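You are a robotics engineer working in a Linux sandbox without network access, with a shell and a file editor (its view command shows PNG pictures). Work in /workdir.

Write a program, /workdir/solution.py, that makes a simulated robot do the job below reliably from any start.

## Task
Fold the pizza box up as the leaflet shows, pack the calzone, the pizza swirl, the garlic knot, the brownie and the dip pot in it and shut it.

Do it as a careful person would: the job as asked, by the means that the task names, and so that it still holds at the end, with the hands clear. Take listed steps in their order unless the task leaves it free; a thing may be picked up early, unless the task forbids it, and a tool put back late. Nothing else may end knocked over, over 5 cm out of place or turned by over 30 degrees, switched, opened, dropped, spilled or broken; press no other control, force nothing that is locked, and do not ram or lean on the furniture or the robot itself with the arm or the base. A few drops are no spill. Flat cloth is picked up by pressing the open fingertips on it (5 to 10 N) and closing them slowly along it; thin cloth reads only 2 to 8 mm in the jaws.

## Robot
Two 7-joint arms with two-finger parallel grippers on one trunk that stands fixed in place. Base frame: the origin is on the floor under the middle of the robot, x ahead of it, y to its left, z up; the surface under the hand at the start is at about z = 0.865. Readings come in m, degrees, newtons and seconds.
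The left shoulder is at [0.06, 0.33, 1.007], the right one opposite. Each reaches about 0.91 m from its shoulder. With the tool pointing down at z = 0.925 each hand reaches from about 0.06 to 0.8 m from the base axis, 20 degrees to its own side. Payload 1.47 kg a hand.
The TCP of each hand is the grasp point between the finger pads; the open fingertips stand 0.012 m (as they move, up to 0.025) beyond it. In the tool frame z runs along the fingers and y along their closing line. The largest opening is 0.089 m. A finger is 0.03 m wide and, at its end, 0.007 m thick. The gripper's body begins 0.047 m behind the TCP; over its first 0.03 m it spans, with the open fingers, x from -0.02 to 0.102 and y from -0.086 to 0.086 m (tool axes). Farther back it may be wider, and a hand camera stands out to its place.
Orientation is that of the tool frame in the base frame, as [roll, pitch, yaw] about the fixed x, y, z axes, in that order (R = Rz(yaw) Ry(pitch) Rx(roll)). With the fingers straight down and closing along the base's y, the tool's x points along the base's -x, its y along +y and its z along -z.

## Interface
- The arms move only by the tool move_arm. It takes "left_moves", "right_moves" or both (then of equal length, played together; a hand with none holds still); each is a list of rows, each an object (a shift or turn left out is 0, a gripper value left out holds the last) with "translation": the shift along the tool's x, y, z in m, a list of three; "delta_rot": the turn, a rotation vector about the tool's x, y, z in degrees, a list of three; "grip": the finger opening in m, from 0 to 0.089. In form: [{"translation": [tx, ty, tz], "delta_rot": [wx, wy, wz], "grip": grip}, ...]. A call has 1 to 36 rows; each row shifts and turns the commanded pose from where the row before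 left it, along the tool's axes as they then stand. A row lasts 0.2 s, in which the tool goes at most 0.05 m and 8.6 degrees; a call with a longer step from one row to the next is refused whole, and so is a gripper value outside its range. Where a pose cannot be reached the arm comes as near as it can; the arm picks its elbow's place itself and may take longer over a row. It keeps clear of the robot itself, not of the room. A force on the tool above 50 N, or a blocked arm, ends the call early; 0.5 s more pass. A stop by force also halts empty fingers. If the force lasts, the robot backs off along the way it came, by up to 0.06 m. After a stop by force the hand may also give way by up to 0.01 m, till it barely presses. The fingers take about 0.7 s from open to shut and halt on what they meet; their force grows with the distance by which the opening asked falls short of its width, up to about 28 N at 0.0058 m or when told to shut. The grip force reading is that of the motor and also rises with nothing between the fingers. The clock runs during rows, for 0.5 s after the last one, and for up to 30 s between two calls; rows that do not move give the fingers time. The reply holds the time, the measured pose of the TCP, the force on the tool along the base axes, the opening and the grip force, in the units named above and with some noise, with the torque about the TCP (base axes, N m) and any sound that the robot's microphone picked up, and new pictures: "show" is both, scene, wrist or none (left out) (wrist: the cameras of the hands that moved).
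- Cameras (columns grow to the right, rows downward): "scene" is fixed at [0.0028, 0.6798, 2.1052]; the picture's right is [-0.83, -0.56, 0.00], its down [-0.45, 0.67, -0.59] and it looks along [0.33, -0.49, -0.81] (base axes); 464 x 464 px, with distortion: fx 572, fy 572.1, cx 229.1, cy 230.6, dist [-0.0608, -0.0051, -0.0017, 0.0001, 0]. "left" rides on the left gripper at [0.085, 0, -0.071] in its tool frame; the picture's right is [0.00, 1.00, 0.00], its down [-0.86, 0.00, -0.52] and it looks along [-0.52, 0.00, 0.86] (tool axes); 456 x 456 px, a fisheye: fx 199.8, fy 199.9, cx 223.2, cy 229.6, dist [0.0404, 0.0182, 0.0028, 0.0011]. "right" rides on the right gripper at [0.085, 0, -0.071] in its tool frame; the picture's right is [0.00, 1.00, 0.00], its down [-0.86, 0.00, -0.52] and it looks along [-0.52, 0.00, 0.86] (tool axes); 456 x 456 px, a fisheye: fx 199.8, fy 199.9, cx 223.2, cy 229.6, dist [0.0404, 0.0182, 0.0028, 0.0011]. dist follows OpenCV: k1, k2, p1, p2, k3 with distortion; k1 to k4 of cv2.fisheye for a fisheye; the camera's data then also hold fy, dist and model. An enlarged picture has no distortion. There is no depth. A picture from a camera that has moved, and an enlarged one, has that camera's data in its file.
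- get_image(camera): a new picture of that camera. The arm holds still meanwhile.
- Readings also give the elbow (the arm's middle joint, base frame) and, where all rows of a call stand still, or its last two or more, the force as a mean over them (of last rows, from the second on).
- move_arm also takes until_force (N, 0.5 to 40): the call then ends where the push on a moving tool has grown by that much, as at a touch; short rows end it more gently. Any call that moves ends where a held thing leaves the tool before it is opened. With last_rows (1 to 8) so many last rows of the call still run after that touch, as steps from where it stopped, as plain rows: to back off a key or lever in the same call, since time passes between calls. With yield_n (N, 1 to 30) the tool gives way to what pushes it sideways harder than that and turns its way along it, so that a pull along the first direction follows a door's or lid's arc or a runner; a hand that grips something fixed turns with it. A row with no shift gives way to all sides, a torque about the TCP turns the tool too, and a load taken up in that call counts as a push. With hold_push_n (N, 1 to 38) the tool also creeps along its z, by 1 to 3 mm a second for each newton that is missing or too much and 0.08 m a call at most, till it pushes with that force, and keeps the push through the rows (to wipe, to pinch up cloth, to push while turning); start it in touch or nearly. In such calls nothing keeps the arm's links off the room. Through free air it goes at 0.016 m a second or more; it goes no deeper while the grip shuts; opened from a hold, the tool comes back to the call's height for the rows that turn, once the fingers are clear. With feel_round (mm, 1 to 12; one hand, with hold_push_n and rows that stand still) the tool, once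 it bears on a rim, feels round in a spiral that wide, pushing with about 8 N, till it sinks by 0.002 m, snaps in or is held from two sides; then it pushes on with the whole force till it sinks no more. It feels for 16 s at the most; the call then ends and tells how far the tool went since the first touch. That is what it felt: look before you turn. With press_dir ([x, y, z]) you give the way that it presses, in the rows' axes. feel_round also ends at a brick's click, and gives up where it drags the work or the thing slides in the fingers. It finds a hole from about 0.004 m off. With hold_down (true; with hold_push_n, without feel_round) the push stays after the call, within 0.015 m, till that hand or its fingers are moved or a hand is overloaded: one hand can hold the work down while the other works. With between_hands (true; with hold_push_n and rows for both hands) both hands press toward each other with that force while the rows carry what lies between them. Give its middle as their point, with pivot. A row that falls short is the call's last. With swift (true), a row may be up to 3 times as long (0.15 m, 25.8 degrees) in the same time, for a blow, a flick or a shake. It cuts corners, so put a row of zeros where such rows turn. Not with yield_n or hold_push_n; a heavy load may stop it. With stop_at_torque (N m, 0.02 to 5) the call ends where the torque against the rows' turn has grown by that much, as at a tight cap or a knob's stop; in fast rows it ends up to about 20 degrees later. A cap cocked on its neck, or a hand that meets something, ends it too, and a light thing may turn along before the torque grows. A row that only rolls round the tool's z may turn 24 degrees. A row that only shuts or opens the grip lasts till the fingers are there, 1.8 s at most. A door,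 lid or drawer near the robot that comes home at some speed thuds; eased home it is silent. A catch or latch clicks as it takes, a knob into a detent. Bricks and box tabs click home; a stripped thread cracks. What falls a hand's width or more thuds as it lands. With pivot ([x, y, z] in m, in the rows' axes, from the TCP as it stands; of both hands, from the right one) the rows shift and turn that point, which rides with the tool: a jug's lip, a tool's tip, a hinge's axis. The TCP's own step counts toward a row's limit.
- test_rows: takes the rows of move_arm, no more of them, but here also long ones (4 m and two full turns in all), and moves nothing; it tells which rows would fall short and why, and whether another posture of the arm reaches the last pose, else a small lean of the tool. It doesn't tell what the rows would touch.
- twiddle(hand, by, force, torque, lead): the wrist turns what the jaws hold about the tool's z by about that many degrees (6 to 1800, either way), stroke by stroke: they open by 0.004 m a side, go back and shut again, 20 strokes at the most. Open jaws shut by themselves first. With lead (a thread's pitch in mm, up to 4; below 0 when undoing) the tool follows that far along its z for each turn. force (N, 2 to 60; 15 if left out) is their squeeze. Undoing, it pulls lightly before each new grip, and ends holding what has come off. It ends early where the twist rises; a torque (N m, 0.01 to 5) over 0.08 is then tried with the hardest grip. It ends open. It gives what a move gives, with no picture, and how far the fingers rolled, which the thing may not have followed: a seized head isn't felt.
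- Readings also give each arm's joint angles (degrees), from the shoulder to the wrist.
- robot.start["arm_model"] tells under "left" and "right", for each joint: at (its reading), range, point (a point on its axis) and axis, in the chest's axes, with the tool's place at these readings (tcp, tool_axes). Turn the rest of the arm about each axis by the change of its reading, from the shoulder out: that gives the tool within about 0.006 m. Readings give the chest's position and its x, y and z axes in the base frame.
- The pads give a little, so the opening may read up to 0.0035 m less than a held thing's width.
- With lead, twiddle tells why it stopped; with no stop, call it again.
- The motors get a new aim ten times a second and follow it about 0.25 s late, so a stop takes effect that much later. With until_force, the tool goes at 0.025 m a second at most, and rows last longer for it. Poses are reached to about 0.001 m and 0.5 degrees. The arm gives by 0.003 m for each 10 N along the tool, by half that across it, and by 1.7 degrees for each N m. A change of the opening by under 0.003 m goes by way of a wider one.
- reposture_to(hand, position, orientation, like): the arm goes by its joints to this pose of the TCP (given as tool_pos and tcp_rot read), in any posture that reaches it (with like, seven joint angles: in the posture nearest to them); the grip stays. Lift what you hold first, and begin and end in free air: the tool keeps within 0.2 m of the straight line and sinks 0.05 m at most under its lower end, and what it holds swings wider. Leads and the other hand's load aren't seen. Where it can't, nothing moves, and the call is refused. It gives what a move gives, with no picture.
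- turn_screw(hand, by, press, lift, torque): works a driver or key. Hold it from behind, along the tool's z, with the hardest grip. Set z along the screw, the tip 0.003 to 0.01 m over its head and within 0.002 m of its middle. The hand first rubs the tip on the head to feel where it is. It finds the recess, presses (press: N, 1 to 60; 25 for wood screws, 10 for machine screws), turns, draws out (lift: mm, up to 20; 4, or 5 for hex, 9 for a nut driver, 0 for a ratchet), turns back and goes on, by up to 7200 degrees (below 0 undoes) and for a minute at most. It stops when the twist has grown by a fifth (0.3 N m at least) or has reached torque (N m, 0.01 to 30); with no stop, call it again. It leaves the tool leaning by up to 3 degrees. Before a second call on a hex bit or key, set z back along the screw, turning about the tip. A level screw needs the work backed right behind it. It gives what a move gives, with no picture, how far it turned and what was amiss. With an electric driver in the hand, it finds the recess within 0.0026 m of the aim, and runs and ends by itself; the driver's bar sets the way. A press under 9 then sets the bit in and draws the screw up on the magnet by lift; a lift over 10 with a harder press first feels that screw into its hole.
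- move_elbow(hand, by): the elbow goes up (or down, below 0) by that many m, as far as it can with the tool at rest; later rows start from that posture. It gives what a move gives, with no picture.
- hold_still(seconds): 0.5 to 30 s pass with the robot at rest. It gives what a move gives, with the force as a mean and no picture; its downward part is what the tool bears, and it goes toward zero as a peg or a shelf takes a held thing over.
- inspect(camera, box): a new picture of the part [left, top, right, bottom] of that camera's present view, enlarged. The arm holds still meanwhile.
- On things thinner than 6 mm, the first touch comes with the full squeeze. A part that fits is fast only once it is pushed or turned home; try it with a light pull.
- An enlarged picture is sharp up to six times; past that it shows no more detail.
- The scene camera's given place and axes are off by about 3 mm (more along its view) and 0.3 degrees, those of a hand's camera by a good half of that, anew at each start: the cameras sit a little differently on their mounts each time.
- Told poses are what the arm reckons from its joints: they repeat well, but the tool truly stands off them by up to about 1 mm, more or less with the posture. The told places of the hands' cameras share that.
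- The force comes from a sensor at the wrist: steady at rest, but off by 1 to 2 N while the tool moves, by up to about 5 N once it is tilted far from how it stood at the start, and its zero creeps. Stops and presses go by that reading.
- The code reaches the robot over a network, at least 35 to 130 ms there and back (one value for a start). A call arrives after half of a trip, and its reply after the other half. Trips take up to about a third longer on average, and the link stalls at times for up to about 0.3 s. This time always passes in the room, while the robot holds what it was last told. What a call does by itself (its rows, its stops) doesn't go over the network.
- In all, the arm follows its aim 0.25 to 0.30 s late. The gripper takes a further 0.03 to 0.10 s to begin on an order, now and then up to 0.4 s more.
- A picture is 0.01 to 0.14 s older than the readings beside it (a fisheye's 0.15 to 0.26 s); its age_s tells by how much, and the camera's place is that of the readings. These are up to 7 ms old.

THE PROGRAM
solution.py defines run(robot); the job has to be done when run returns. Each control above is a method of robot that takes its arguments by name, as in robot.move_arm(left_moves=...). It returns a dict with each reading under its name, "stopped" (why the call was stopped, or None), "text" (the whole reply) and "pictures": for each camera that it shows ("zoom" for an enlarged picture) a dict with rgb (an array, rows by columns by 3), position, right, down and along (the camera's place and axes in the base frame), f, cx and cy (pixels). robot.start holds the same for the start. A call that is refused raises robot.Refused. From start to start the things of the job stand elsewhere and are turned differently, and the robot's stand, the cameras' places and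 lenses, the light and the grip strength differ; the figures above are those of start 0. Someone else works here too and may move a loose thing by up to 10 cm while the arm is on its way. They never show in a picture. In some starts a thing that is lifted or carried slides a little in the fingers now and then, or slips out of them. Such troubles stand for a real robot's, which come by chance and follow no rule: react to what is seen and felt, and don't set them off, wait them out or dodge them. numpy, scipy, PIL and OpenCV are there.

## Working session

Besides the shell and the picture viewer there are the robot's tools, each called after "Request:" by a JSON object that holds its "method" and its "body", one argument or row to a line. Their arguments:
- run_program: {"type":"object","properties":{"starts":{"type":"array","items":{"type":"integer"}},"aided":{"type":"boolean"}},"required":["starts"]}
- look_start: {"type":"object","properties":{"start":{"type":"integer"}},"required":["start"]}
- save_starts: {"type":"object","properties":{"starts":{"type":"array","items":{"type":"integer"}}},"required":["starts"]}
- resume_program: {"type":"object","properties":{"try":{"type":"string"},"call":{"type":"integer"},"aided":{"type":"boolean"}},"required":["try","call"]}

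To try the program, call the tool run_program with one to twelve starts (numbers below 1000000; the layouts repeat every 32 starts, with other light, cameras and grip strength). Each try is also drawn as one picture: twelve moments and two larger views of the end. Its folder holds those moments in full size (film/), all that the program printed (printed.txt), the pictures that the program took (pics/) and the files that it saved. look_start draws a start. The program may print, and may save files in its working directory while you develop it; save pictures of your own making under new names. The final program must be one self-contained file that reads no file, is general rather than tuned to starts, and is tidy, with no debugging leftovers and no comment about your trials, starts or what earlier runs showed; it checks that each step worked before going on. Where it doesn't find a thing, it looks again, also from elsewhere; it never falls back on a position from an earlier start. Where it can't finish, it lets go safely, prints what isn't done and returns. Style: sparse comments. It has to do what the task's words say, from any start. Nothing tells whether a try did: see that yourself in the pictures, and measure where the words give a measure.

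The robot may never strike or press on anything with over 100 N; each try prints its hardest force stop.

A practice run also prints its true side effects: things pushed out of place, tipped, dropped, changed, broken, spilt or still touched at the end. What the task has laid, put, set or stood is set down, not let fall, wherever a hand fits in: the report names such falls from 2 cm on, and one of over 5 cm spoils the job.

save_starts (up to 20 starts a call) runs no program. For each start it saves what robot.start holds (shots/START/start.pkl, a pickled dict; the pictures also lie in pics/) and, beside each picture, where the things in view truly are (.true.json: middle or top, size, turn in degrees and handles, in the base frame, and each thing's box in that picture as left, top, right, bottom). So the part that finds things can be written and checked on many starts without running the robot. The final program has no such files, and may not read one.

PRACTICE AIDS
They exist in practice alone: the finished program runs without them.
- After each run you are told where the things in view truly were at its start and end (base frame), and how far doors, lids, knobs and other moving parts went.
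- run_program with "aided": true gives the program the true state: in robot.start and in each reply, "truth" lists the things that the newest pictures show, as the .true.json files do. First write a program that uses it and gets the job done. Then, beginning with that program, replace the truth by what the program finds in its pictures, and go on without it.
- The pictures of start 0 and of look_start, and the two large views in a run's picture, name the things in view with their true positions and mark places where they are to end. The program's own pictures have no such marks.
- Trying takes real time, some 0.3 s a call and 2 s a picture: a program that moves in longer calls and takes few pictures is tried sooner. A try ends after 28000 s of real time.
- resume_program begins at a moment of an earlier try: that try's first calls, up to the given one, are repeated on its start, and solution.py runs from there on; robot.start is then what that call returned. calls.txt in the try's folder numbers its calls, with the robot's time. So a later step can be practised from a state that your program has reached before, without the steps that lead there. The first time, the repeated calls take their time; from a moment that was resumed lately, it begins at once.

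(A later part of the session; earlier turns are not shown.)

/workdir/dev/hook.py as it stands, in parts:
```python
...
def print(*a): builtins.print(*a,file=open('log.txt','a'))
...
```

Request:
{"method": "resume_program", "body": {
  "try": "069_start144",
  "call": 154,
  "aided": true
}}

```text
start 144: the program ran to its end; ended at 511 s after 61 calls; force stops 0; side effects: none; picture: runs/071_start144/film.png
truly, at the start (base frame, m): pizza box middle [0.509, -0.239, 0.866], turned -114.0 degrees; calzone middle [0.442, 0.139, 0.888], turned -8.0 degrees; pizza box inside top [0.511, -0.24, 0.868], turned -114.0 degrees; pizza swirl middle [0.45, -0.02, 0.886], turned -98.0 degrees; garlic knot middle [0.37, -0.001, 0.888], turned -98.0 degrees; brownie middle [0.387, 0.076, 0.887], turned -98.0 degrees; dip pot middle [0.467, 0.058, 0.888], turned -98.0 degrees; pizza box inner wall middle [0.354, -0.17, 0.866], turned to 0.0 degrees (shut 90.0, open 0.0); pizza box wall top middle [0.379, -0.181, 0.866], turned to -0.0 degrees (shut 90.0, open 0.0); pizza box front wall middle [0.404, -0.192, 0.866], turned to -0.0 degrees (shut 90.0, open 0.0); pizza box right front ear middle [0.357, -0.292, 0.866], turned to -0.0 degrees (shut 90.0, open 0.0); serving board middle [0.426, 0.067, 0.871], turned -102.0 degrees; pizza box left front ear middle [0.447, -0.09, 0.866], turned to -0.0 degrees (shut 90.0, open 0.0); pizza box right side middle [0.464, -0.34, 0.866], turned to 0.0 degrees (shut 90.0, open 0.0); pizza box left side middle [0.555, -0.138, 0.866], turned to 0.0 degrees (shut 90.0, open 0.0); slice of bread middle [0.645, 0.14, 0.893], turned -80.0 degrees
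truly, at the end (base frame, m): pizza box middle [0.446, -0.254, 0.866], turned -82.0 degrees; calzone middle [0.449, -0.252, 0.879], turned 97.0 degrees; pizza box inside top [0.448, -0.254, 0.868], turned -82.0 degrees; pizza swirl middle [0.45, -0.019, 0.886], turned -100.0 degrees; garlic knot middle [0.37, -0.001, 0.888], turned -98.0 degrees; brownie middle [0.387, 0.076, 0.887], turned -98.0 degrees; dip pot middle [0.467, 0.058, 0.888], turned -98.0 degrees; pizza box wall top middle [0.358, -0.266, 0.915], turned to 84.5 degrees (shut 90.0, open 0.0); pizza box inner wall middle [0.362, -0.265, 0.892], turned to 94.6 degrees (shut 90.0, open 0.0); pizza box front wall middle [0.355, -0.266, 0.891], turned to 89.4 degrees (shut 90.0, open 0.0); pizza box left side middle [0.434, -0.168, 0.891], turned to 89.9 degrees (shut 90.0, open 0.0); pizza box right side middle [0.457, -0.34, 0.891], turned to 89.9 degrees (shut 90.0, open 0.0); pizza box right back ear middle [0.541, -0.301, 0.89], turned to 90.0 degrees (shut 90.0, open 0.0); pizza box left back ear middle [0.526, -0.183, 0.891], turned to 87.5 degrees (shut 90.0, open 0.0); pizza box back wall middle [0.558, -0.239, 0.877], turned to 26.4 degrees (shut 90.0, open 0.0); serving board middle [0.426, 0.067, 0.871], turned -102.0 degrees
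truly, parts that move: pizza box inner wall turns from 90 (shut) to 0 (open) degrees: 0 at the start, 0 to 109.6 on the way, 94.6 at the end; pizza box wall top turns from 90 (shut) to 0 (open) degrees: -0 at the start, -0 to 93.4 on the way, 84.5 at the end; pizza box front wall turns from 90 (shut) to 0 (open) degrees: -0 at the start, -0 to 90.5 on the way, 89.4 at the end; pizza box right front ear turns from 90 (shut) to 0 (open) degrees: -0 at the start, -69.4 to 155.3 on the way, 89.6 at the end; pizza box left front ear turns from 90 (shut) to 0 (open) degrees: -0 at the start, -63.2 to 153.7 on the way, 89.6 at the end; pizza box right side turns from 90 (shut) to 0 (open) degrees: 0 at the start, 0 to 158 on the way, 89.9 at the end; pizza box left side turns from 90 (shut) to 0 (open) degrees: 0 at the start, 0 to 156.2 on the way, 89.9 at the end; pizza box left back ear turns from 90 (shut) to 0 (open) degrees: 0 at the start, -63.2 to 152 on the way, 87.5 at the end
```

Request:
{"method": "run_program", "body": {
  "starts": [101,102,105,107],
  "aided": true
}}

```text
start 101: the program ran to its end; ended at 63 s after 34 calls; force stops 0; side effects: none; picture: runs/072_start101/film.png
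truly, at the start (base frame, m): pizza box middle [0.434, -0.132, 0.866], turned -77.0 degrees; calzone middle [0.344, 0.267, 0.888], turned 5.0 degrees; pizza box inside top [0.436, -0.132, 0.868], turned -77.0 degrees; pizza swirl middle [0.387, 0.114, 0.886], turned -85.0 degrees; garlic knot middle [0.305, 0.115, 0.888], turned -85.0 degrees; brownie middle [0.304, 0.193, 0.887], turned -85.0 degrees; dip pot middle [0.386, 0.194, 0.888], turned -85.0 degrees; serving board middle [0.344, 0.193, 0.871], turned -89.0 degrees; slice of bread middle [0.595, 0.29, 0.893], turned -80.0 degrees; pizza box left side middle [0.409, -0.025, 0.866], turned to 0.0 degrees (shut 90.0, open 0.0); pizza box left front ear middle [0.295, -0.052, 0.866], turned to -0.0 degrees (shut 90.0, open 0.0); pizza box front wall middle [0.322, -0.159, 0.866], turned to -0.0 degrees (shut 90.0, open 0.0); pizza box wall top middle [0.295, -0.165, 0.866], turned to -0.0 degrees (shut 90.0, open 0.0); pizza box inner wall middle [0.269, -0.171, 0.866], turned to 0.0 degrees (shut 90.0, open 0.0); pizza box left back ear middle [0.521, 0.001, 0.866], turned to 0.0 degrees (shut 90.0, open 0.0); pizza box back wall middle [0.547, -0.106, 0.866], turned to -0.0 degrees (shut 90.0, open 0.0)
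truly, at the end (base frame, m): pizza box middle [0.434, -0.133, 0.866], turned -77.0 degrees; calzone middle [0.404, -0.093, 0.879], turned 13.0 degrees; pizza box inside top [0.436, -0.132, 0.868], turned -77.0 degrees; pizza swirl middle [0.387, 0.114, 0.886], turned -85.0 degrees; garlic knot middle [0.305, 0.115, 0.888], turned -85.0 degrees; brownie middle [0.304, 0.193, 0.887], turned -85.0 degrees; dip pot middle [0.386, 0.194, 0.888], turned -85.0 degrees; pizza box left side middle [0.409, -0.025, 0.867], turned to 0.0 degrees (shut 90.0, open 0.0); pizza box front wall middle [0.322, -0.159, 0.867], turned to 0.0 degrees (shut 90.0, open 0.0); pizza box left front ear middle [0.295, -0.052, 0.867], turned to 0.0 degrees (shut 90.0, open 0.0); pizza box wall top middle [0.295, -0.165, 0.867], turned to -0.0 degrees (shut 90.0, open 0.0); pizza box back wall middle [0.547, -0.106, 0.867], turned to 0.0 degrees (shut 90.0, open 0.0); pizza box left back ear middle [0.521, 0.001, 0.867], turned to 0.0 degrees (shut 90.0, open 0.0); pizza box right side middle [0.46, -0.24, 0.866], turned to 0.0 degrees (shut 90.0, open 0.0); pizza box inner wall middle [0.269, -0.171, 0.867], turned to -0.0 degrees (shut 90.0, open 0.0); pizza box right front ear middle [0.345, -0.267, 0.867], turned to -0.0 degrees (shut 90.0, open 0.0)
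truly, parts that move: pizza box left side turns from 90 (shut) to 0 (open) degrees: 0 at the start, 0 to 0 on the way, 0 at the end; pizza box left front ear turns from 90 (shut) to 0 (open) degrees: -0 at the start, -0 to -0 on the way, 0 at the end; pizza box front wall turns from 90 (shut) to 0 (open) degrees: -0 at the start, -0 to -0 on the way, 0 at the end; pizza box wall top turns from 90 (shut) to 0 (open) degrees: -0 at the start, -0 to -0 on the way, -0 at the end; pizza box inner wall turns from 90 (shut) to 0 (open) degrees: 0 at the start, 0 to 0 on the way, -0 at the end; pizza box left back ear turns from 90 (shut) to 0 (open) degrees: 0 at the start, 0 to 0 on the way, 0 at the end; pizza box back wall turns from 90 (shut) to 0 (open) degrees: -0 at the start, -0 to -0 on the way, 0 at the end; pizza box right side turns from 90 (shut) to 0 (open) degrees: 0 at the start, 0 to 0 on the way, 0 at the end

start 102: the program ran to its end; ended at 70 s after 36 calls; force stops 0; side effects: none; picture: runs/072_start102/film.png
truly, at the start (base frame, m): pizza box middle [0.528, -0.212, 0.866], turned -83.0 degrees; calzone middle [0.407, 0.019, 0.888], turned -173.0 degrees; pizza box inside top [0.53, -0.212, 0.868], turned -83.0 degrees; pizza swirl middle [0.358, 0.171, 0.886], turned 97.0 degrees; garlic knot middle [0.44, 0.173, 0.888], turned 97.0 degrees; brownie middle [0.444, 0.095, 0.887], turned 97.0 degrees; dip pot middle [0.362, 0.091, 0.888], turned 97.0 degrees; serving board middle [0.404, 0.093, 0.871], turned 93.0 degrees; pizza box inner wall middle [0.359, -0.232, 0.866], turned to 0.0 degrees (shut 90.0, open 0.0); pizza box wall top middle [0.386, -0.229, 0.866], turned to -0.0 degrees (shut 90.0, open 0.0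); pizza box left front ear middle [0.399, -0.117, 0.866], turned to -0.0 degrees (shut 90.0, open 0.0); pizza box front wall middle [0.413, -0.226, 0.866], turned to -0.0 degrees (shut 90.0, open 0.0); pizza box left side middle [0.515, -0.102, 0.866], turned to 0.0 degrees (shut 90.0, open 0.0); pizza box right front ear middle [0.425, -0.336, 0.866], turned to -0.0 degrees (shut 90.0, open 0.0); pizza box right side middle [0.541, -0.322, 0.866], turned to 0.0 degrees (shut 90.0, open 0.0); slice of bread middle [0.645, 0.14, 0.893], turned -80.0 degrees
truly, at the end (base frame, m): pizza box middle [0.528, -0.212, 0.866], turned -83.0 degrees; calzone middle [0.407, 0.019, 0.888], turned -173.0 degrees; pizza box inside top [0.53, -0.212, 0.868], turned -83.0 degrees; pizza swirl middle [0.358, 0.171, 0.886], turned 97.0 degrees; garlic knot middle [0.501, -0.175, 0.879], turned 97.0 degrees; brownie middle [0.444, 0.095, 0.887], turned 97.0 degrees; dip pot middle [0.362, 0.091, 0.888], turned 97.0 degrees; pizza box left side middle [0.515, -0.103, 0.867], turned to 0.0 degrees (shut 90.0, open 0.0); pizza box front wall middle [0.413, -0.226, 0.867], turned to 0.0 degrees (shut 90.0, open 0.0); pizza box left front ear middle [0.399, -0.117, 0.867], turned to 0.0 degrees (shut 90.0, open 0.0); pizza box wall top middle [0.386, -0.229, 0.867], turned to -0.0 degrees (shut 90.0, open 0.0); pizza box back wall middle [0.643, -0.199, 0.867], turned to 0.0 degrees (shut 90.0, open 0.0); pizza box right side middle [0.541, -0.322, 0.866], turned to 0.0 degrees (shut 90.0, open 0.0); pizza box inner wall middle [0.359, -0.232, 0.867], turned to -0.0 degrees (shut 90.0, open 0.0); pizza box left back ear middle [0.63, -0.089, 0.867], turned to 0.0 degrees (shut 90.0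, open 0.0); pizza box right front ear middle [0.425, -0.336, 0.867], turned to 0.0 degrees (shut 90.0, open 0.0)
truly, parts that move: pizza box inner wall turns from 90 (shut) to 0 (open) degrees: 0 at the start, 0 to 0 on the way, -0 at the end; pizza box wall top turns from 90 (shut) to 0 (open) degrees: -0 at the start, -0 to -0 on the way, -0 at the end; pizza box left front ear turns from 90 (shut) to 0 (open) degrees: -0 at the start, -0 to -0 on the way, 0 at the end; pizza box front wall turns from 90 (shut) to 0 (open) degrees: -0 at the start, -0 to -0 on the way, 0 at the end; pizza box left side turns from 90 (shut) to 0 (open) degrees: 0 at the start, 0 to 0 on the way, 0 at the end; pizza box right front ear turns from 90 (shut) to 0 (open) degrees: -0 at the start, -0 to -0 on the way, 0 at the end; pizza box right side turns from 90 (shut) to 0 (open) degrees: 0 at the start, 0 to 0 on the way, 0 at the end; pizza box left back ear turns from 90 (shut) to 0 (open) degrees: 0 at the start, 0 to 0 on the way, 0 at the end

start 105: the program ran to its end; ended at 61 s after 34 calls; force stops 0; side effects: none; picture: runs/072_start105/film.png
truly, at the start (base frame, m): pizza box middle [0.507, -0.07, 0.866], turned -82.0 degrees; calzone middle [0.394, 0.334, 0.888], turned 3.0 degrees; pizza box inside top [0.509, -0.07, 0.868], turned -82.0 degrees; pizza swirl middle [0.434, 0.18, 0.886], turned -87.0 degrees; garlic knot middle [0.352, 0.182, 0.888], turned -87.0 degrees; brownie middle [0.353, 0.26, 0.887], turned -87.0 degrees; dip pot middle [0.435, 0.26, 0.888], turned -87.0 degrees; pizza box front wall middle [0.392, -0.087, 0.866], turned to -0.0 degrees (shut 90.0, open 0.0); pizza box wall top middle [0.365, -0.091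, 0.866], turned to -0.0 degrees (shut 90.0, open 0.0); serving board middle [0.393, 0.26, 0.871], turned -91.0 degrees; pizza box inner wall middle [0.339, -0.095, 0.866], turned to 0.0 degrees (shut 90.0, open 0.0); pizza box left front ear middle [0.375, 0.022, 0.866], turned to -0.0 degrees (shut 90.0, open 0.0); pizza box right front ear middle [0.407, -0.197, 0.866], turned to -0.0 degrees (shut 90.0, open 0.0); pizza box left side middle [0.491, 0.039, 0.866], turned to 0.0 degrees (shut 90.0, open 0.0); pizza box right side middle [0.523, -0.18, 0.866], turned to 0.0 degrees (shut 90.0, open 0.0); pizza box back wall middle [0.622, -0.054, 0.866], turned to -0.0 degrees (shut 90.0, open 0.0)
truly, at the end (base frame, m): pizza box middle [0.507, -0.07, 0.866], turned -82.0 degrees; calzone middle [0.394, 0.334, 0.888], turned 3.0 degrees; pizza box inside top [0.509, -0.07, 0.868], turned -82.0 degrees; pizza swirl middle [0.479, -0.029, 0.877], turned -87.0 degrees; garlic knot middle [0.352, 0.182, 0.888], turned -87.0 degrees; brownie middle [0.353, 0.26, 0.887], turned -87.0 degrees; dip pot middle [0.435, 0.26, 0.888], turned -87.0 degrees; pizza box left side middle [0.491, 0.039, 0.867], turned to 0.0 degrees (shut 90.0, open 0.0); pizza box front wall middle [0.392, -0.087, 0.867], turned to 0.0 degrees (shut 90.0, open 0.0); pizza box left front ear middle [0.375, 0.022, 0.867], turned to 0.0 degrees (shut 90.0, open 0.0); pizza box wall top middle [0.365, -0.091, 0.867], turned to -0.0 degrees (shut 90.0, open 0.0); pizza box back wall middle [0.622, -0.054, 0.867], turned to 0.0 degrees (shut 90.0, open 0.0); pizza box right side middle [0.523, -0.18, 0.866], turned to 0.0 degrees (shut 90.0, open 0.0); pizza box left back ear middle [0.605, 0.056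, 0.867], turned to 0.0 degrees (shut 90.0, open 0.0); pizza box inner wall middle [0.339, -0.095, 0.867], turned to -0.0 degrees (shut 90.0, open 0.0); pizza box right front ear middle [0.407, -0.197, 0.867], turned to -0.0 degrees (shut 90.0, open 0.0)
truly, parts that move: pizza box front wall turns from 90 (shut) to 0 (open) degrees: -0 at the start, -0 to -0 on the way, 0 at the end; pizza box wall top turns from 90 (shut) to 0 (open) degrees: -0 at the start, -0 to -0 on the way, -0 at the end; pizza box inner wall turns from 90 (shut) to 0 (open) degrees: 0 at the start, 0 to 0 on the way, -0 at the end; pizza box left front ear turns from 90 (shut) to 0 (open) degrees: -0 at the start, -0 to -0 on the way, 0 at the end; pizza box right front ear turns from 90 (shut) to 0 (open) degrees: -0 at the start, -0 to -0 on the way, -0 at the end; pizza box left side turns from 90 (shut) to 0 (open) degrees: 0 at the start, 0 to 0 on the way, 0 at the end; pizza box right side turns from 90 (shut) to 0 (open) degrees: 0 at the start, 0 to 0 on the way, 0 at the end; pizza box back wall turns from 90 (shut) to 0 (open) degrees: -0 at the start, -0 to -0 on the way, 0 at the end

start 107: the program ran to its end; ended at 73 s after 36 calls; force stops 0; side effects: none; picture: runs/072_start107/film.png
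truly, at the start (base frame, m): pizza box middle [0.474, -0.239, 0.866], turned -66.0 degrees; calzone middle [0.406, 0.126, 0.888], turned 2.0 degrees; pizza box inside top [0.475, -0.238, 0.868], turned -66.0 degrees; pizza swirl middle [0.442, -0.029, 0.886], turned -88.0 degrees; garlic knot middle [0.36, -0.024, 0.888], turned -88.0 degrees; brownie middle [0.363, 0.054, 0.887], turned -88.0 degrees; dip pot middle [0.445, 0.051, 0.888], turned -88.0 degrees; pizza box left front ear middle [0.322, -0.185, 0.866], turned to -0.0 degrees (shut 90.0, open 0.0); pizza box front wall middle [0.368, -0.285, 0.866], turned to -0.0 degrees (shut 90.0, open 0.0); pizza box wall top middle [0.343, -0.296, 0.866], turned to -0.0 degrees (shut 90.0, open 0.0); pizza box inner wall middle [0.318, -0.307, 0.866], turned to -0.0 degrees (shut 90.0, open 0.0); pizza box left side middle [0.429, -0.137, 0.866], turned to 0.0 degrees (shut 90.0, open 0.0); serving board middle [0.403, 0.053, 0.871], turned -92.0 degrees; pizza box right front ear middle [0.411, -0.387, 0.866], turned to -0.0 degrees (shut 90.0, open 0.0); pizza box left back ear middle [0.534, -0.091, 0.866], turned to 0.0 degrees (shut 90.0, open 0.0); pizza box right side middle [0.518, -0.34, 0.866], turned to 0.0 degrees (shut 90.0, open 0.0)
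truly, at the end (base frame, m): pizza box middle [0.474, -0.239, 0.866], turned -66.0 degrees; calzone middle [0.406, 0.126, 0.888], turned 2.0 degrees; pizza box inside top [0.475, -0.238, 0.868], turned -66.0 degrees; pizza swirl middle [0.442, -0.029, 0.886], turned -88.0 degrees; garlic knot middle [0.36, -0.024, 0.888], turned -88.0 degrees; brownie middle [0.437, -0.207, 0.878], turned -67.0 degrees; dip pot middle [0.445, 0.051, 0.888], turned -88.0 degrees; pizza box left side middle [0.429, -0.137, 0.867], turned to 0.0 degrees (shut 90.0, open 0.0); pizza box front wall middle [0.368, -0.285, 0.867], turned to 0.0 degrees (shut 90.0, open 0.0); pizza box left front ear middle [0.322, -0.185, 0.867], turned to 0.0 degrees (shut 90.0, open 0.0); pizza box wall top middle [0.343, -0.297, 0.867], turned to -0.0 degrees (shut 90.0, open 0.0); pizza box back wall middle [0.58, -0.192, 0.867], turned to 0.0 degrees (shut 90.0, open 0.0); pizza box right side middle [0.518, -0.34, 0.867], turned to 0.0 degrees (shut 90.0, open 0.0); pizza box left back ear middle [0.534, -0.091, 0.867], turned to 0.0 degrees (shut 90.0, open 0.0); pizza box inner wall middle [0.318, -0.307, 0.867], turned to -0.0 degrees (shut 90.0, open 0.0); pizza box right front ear middle [0.411, -0.387, 0.867], turned to -0.0 degrees (shut 90.0, open 0.0)
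truly, parts that move: pizza box left front ear turns from 90 (shut) to 0 (open) degrees: -0 at the start, -0 to -0 on the way, 0 at the end; pizza box front wall turns from 90 (shut) to 0 (open) degrees: -0 at the start, -0 to -0 on the way, 0 at the end; pizza box wall top turns from 90 (shut) to 0 (open) degrees: -0 at the start, -0 to -0 on the way, -0 at the end; pizza box inner wall turns from 90 (shut) to 0 (open) degrees: -0 at the start, -0 to -0 on the way, -0 at the end; pizza box left side turns from 90 (shut) to 0 (open) degrees: 0 at the start, 0 to 0 on the way, 0 at the end; pizza box right front ear turns from 90 (shut) to 0 (open) degrees: -0 at the start, -0 to -0 on the way, -0 at the end; pizza box left back ear turns from 90 (shut) to 0 (open) degrees: 0 at the start, 0 to 0 on the way, 0 at the end; pizza box right side turns from 90 (shut) to 0 (open) degrees: 0 at the start, 0 to 0 on the way, 0 at the end
```

```bash
cd /workdir; for s in 101 102 105 107; do grep -A8 "^== DRAW" runs/072_start$s/log.txt | grep "^#" | sed -n '3,4p'| cut -c1-110; done; grep -v "^STATE" runs/071_start144/log.txt | grep -v "^SPY\|R(-1[01],-23" | head -56 | cut -c1-135
```

```text
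#27 t56 L(-20,40,22)a(193,0,0)F(0,1,3)g0f22.8 box(0,-1,0) cal(-21,45,13)t1 wall93
#28 t57 L(-20,40,72)a(193,0,0)F(0,0,0)g0f22.9 box(0,-1,0) cal(-21,45,14) wall93
#29 t63 R(-20,40,22)a(-173,0,0)F(0,1,3)g0f21.6 box(1,0,0) gar(-21,41,12)
#30 t64 R(-20,40,72)a(-173,0,0)F(0,0,0)g0f21.5 box(1,0,0) gar(-21,40,14)
#27 t55 L(-20,40,20)a(188,0,0)F(0,1,3)g0f16.0 box(0,0,-1) piz(-21,44,11)
#28 t56 L(-20,40,72)a(188,0,0)F(0,0,0)g0f13.2 box(0,0,-1) piz(-22,44,12)
#29 t67 R(-20,40,21)a(-156,0,0)F(-1,1,3)g0f21.9 box(1,0,0) bro(-20,45,12)
#30 t68 R(-20,40,72)a(-156,0,0)F(0,0,0)g0f22.5 box(1,0,0) bro(-20,44,13)
== 17 pack
#1 t409 L(20,115,200)a(271,0,4)F(0,0,0)g0 R(20,-115,200)a(-269,0,-4)F(0,-1,0)g0 wt84 box(2,1,0)
LOOK 3 [ 435.1 -187.4    0.7] m0.57 err [-0.9 -0.4 -0.3] bw27/nan lid0/nan fl54/nan
== 12 pack the calzone
#5 t417 L(-91,294,185)a(181,0,0)F(0,0,0)g80f0.1 box(1,0,0) cal(-21,111,11)
#7 t419 L(-91,294,185)a(181,0,0)F(0,0,0)g80f0.1 box(1,0,0) cal(-21,111,11)
#8 t421 L(-107,121,104)a(177,0,0)F(0,0,0)g70f0.0 box(1,0,0) cal(-21,111,11)
#10 t422 L(-23,110,72)a(180,0,0)F(0,1,0)g70f0.0 box(1,0,0) cal(-21,111,11)
AIM (array([-23.5, 109.3,   0. ]), 579)
#12 t427 L(10,111,61)a(271,0,0)F(0,0,0)g80f0.0 box(1,0,0) cal(-21,111,11)
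#13 t429 L(10,111,38)a(271,0,0)F(0,1,0)g80f0.1 box(1,0,0) cal(-21,111,11)
#14 t433 L(10,80,100)a(271,0,0)F(0,0,0)g80f0.0 box(3,-31,1) cal(-21,111,11)
#15 t436 L(20,114,201)a(271,0,4)F(0,1,0)g0f18.6 R(19,-114,200)a(-269,0,-4)F(0,0,0)g0f17.5 box(3,-1,1) cal(-20,141,11)
LOOK 17 [ 437.7 -219.2    2.2] m0.58 err [-0.3 -1.2  0.2] bw26/27 lid0/nan fl54/nan
   CHECK FAILED
== 12 pack the calzone
#18 t441 L(-60,451,220)a(182,0,0)F(0,0,0)g60f0.0 box(0,1,0) cal(-19,143,11)
#19 t442 R(14,-114,200)a(-269,0,-4)F(0,0,0)g0f17.4 box(0,1,0) cal(-19,143,11)
#20 t445 R(-108,146,104)a(-180,0,0)F(1,-1,0)g70f0.0 box(0,1,0) cal(-19,143,11)
#22 t447 R(-21,140,72)a(-183,0,0)F(1,0,0)g70f0.0 box(0,1,0) cal(-19,143,11)
AIM (array([-20.1, 139.7,   0. ]), 531)
#24 t449 R(-21,140,56)a(-183,0,0)F(0,-1,0)g53f0.0 box(0,1,0) cal(-19,143,11)
#25 t452 R(-20,139,13)a(-183,0,0)F(0,0,1)g53f0.6 box(0,1,0) cal(-19,143,11) !! touch 
#26 t453 R(-21,141,14)a(-183,0,0)F(0,0,0)g53f0.1 box(0,1,0) cal(-19,143,11)
#27 t455 R(-23,108,15)a(-183,0,0)F(1,0,0)g53f0.6 box(6,-18,5) cal(-20,121,11)
#28 t456 R(-24,108,64)a(-183,0,0)F(0,-1,0)g53f0.1 box(5,-19,5) cal(-20,121,11)
   CHECK FAILED
== 12 pack the calzone
#29 t457 R(-24,108,125)a(-183,0,0)F(0,0,-1)g53f0.1 box(5,-19,5) cal(-20,121,11)
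#30 t458 R(-105,148,105)a(-183,0,0)F(1,0,0)g70f0.0 box(5,-19,5) cal(-20,121,11)
#32 t460 R(-20,119,72)a(-176,0,0)F(0,0,0)g70f0.1 box(5,-19,5) cal(-20,121,11)
AIM (array([-19.6, 116.9,   0. ]), 120)
#35 t468 L(8,113,58)a(272,0,0)F(0,1,0)g80f0.1 box(5,-19,5) cal(-20,121,11)
#36 t469 L(11,112,39)a(272,0,0)F(0,1,0)g80f0.1 box(5,-19,5) cal(-20,121,11)
#37 t473 L(10,80,100)a(272,0,0)F(0,0,0)g80f0.0 box(8,-35,6) cal(-20,121,11)
#38 t477 L(20,115,201)a(272,0,4)F(0,1,0)g0f17.9 R(20,-116,200)a(-268,0,-4)F(0,0,0)g0f17.4 box(8,-5,6) cal(-19,151,11)
LOOK 40 [ 445.5 -254.4    7.8] m0.59 err [-0.5 -0.4 -0.2] bw25/26 lid0/-1 fl41/nan
   CHECK FAILED
== 12 pack the calzone
#41 t482 L(-59,466,220)a(188,0,0)F(0,1,0)g60f0.1 box(0,0,0) cal(-11,158,11)
#42 t483 R(2,-111,200)a(-268,0,-4)F(1,0,0)g0f17.0 box(0,0,0) cal(-11,158,11)
#43 t486 R(-97,160,104)a(-175,0,0)F(1,0,0)g70f0.0 box(0,0,0) cal(-11,158,11)
#45 t488 R(-10,153,71)a(-177,0,0)F(0,0,0)g70f0.0 box(0,0,0) cal(-11,158,11)
AIM (array([ -9.9, 153.9,   0. ]), 88)
#47 t490 R(-11,152,30)a(-177,0,0)F(0,0,0)g53f0.1 box(0,0,0) cal(-11,158,11)
#48 t492 R(-10,153,1)a(-177,0,0)F(0,-1,2)g53f0.4 box(0,0,0) cal(-11,158,11)
#49 t493 R(-10,152,2)a(-177,0,0)F(1,-1,0)g38f2.0 box(0,0,0) cal(-11,153,11)
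#50 t494 L(-59,466,221)a(188,0,0)F(0,1,0)g60f0.1 R(-10,152,2)a(-177,0,0)F(1,-1,0)g38f1.4 box(0,0,0) cal(-11,153,11)
#51 t495 L(-59,466,221)a(188,0,0)F(0,1,0)g60f0.1 R(-10,152,2)a(-177,0,0)F(0,-1,0)g38f1.9 box(0,0,0) cal(-11,153,11)
#52 t497 R(-10,153,12)a(-177,0,0)F(1,-1,-1)g38f1.5 box(0,0,0) cal(-11,153,21)
#53 t500 R(0,134,43)a(-262,0,0)F(0,-1,0)g38f1.2 box(0,0,0) cal(-1,134,51)
GLANCE 6 [ 0.  -1.9 -0.4] 0.71
#55 t502 R(3,-1,57)a(-262,0,0)F(1,-1,0)g38f1.8 box(0,0,0) cal(4,0,66)
#56 t503 R(4,-2,32)a(-262,0,0)F(0,0,-1)g38f1.1 box(0,0,0) cal(3,-1,41)
#57 t505 R(4,1,6)a(-262,0,0)F(1,-1,0)g38f0.9 box(0,0,0) cal(4,1,15)
#58 t508 R(4,1,76)a(-263,0,0)F(0,-1,0)g47f0.1 box(0,0,0) cal(4,2,14)
```

```bash
cd /workdir; cat > /tmp/w.py <<'E'
import glob
seen={}
for f in sorted(glob.glob('runs/06[0-8]_start*/log.txt')):
    L=[l for l in open(f) if l.startswith('STATE')]
    if len(L)<12: continue
    S=eval(L[-1].split(' ',2)[2]); k=int(f.split('start')[1].split('/')[0])%32
    seen[k]=(round(S['right_edge']),round(S['frame'][1]-S['right_edge']))
print(sorted(seen.items()))
E
python /tmp/w.py; grep -o "'right_edge': [-0-9.]*" dev/exp_pot.py
```

```text
[(0, (-347, 197)), (1, (-347, 201)), (2, (-447, 266)), (3, (-449, 273)), (4, (-448, 269)), (5, (-300, 197)), (6, (-446, 266)), (7, (-348, 200)), (8, (-347, 196)), (9, (-296, 200)), (10, (-397, 218)), (11, (-449, 259)), (12, (-499, 250)), (13, (-399, 223)), (14, (-398, 224)), (15, (-448, 268)), (16, (-446, 267)), (17, (-349, 194)), (18, (-401, 220)), (19, (-345, 196)), (20, (-495, 318)), (21, (-496, 319)), (22, (-398, 218)), (23, (-546, 327)), (24, (-348, 201)), (25, (-348, 199)), (26, (-450, 270)), (27, (-497, 278)), (28, (-497, 272)), (29, (-397, 225)), (30, (-494, 326)), (31, (-299, 197))]
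'right_edge': -449.8885515389127
```

```bash
cd /workdir && cat mk && wc -l src/*.py && grep -n "235" src/*.py && grep -n "right_edge" src/*.py
```

```text
#!/bin/bash
# ./mk 'devrun(robot,...)'  -> dev solution ; ./mk final -> final solution
cd /workdir
if [ "$1" = final ]; then python3 -c "
import glob
open('solution.py','w').write('\n\n\n'.join(open(f).read().strip('\n') for f in sorted(glob.glob('src/[a-z]_*.py')))+'\n')"; else
cat src/[a-y]_*.py dev/hook.py > solution.py
if [ -f "$1" ]; then cat "$1" >> solution.py; else printf 'def run(robot):\n    %s\n' "$1" >> solution.py; fi; fi
python3 -m py_compile solution.py
   52 src/a_base.py
  104 src/b_model.py
  215 src/c_vision.py
  119 src/c_wfood.py
  224 src/d_arms.py
  722 src/e_job.py
    9 src/z_run.py
 1445 total
src/e_job.py:384:        spot = (-10, -235, 200) if hand == RIGHT else (-60, max(beyond, 0) + 310, 220)
src/e_job.py:124:        self.front_edge, self.right_edge, self.things = lane
src/e_job.py:125:        arms.elbow_room = max(115, -185 - self.right_edge)
src/e_job.py:353:        return self.slide(vec(x, min(max(-175, self.right_edge + 200), *free), 0))
```

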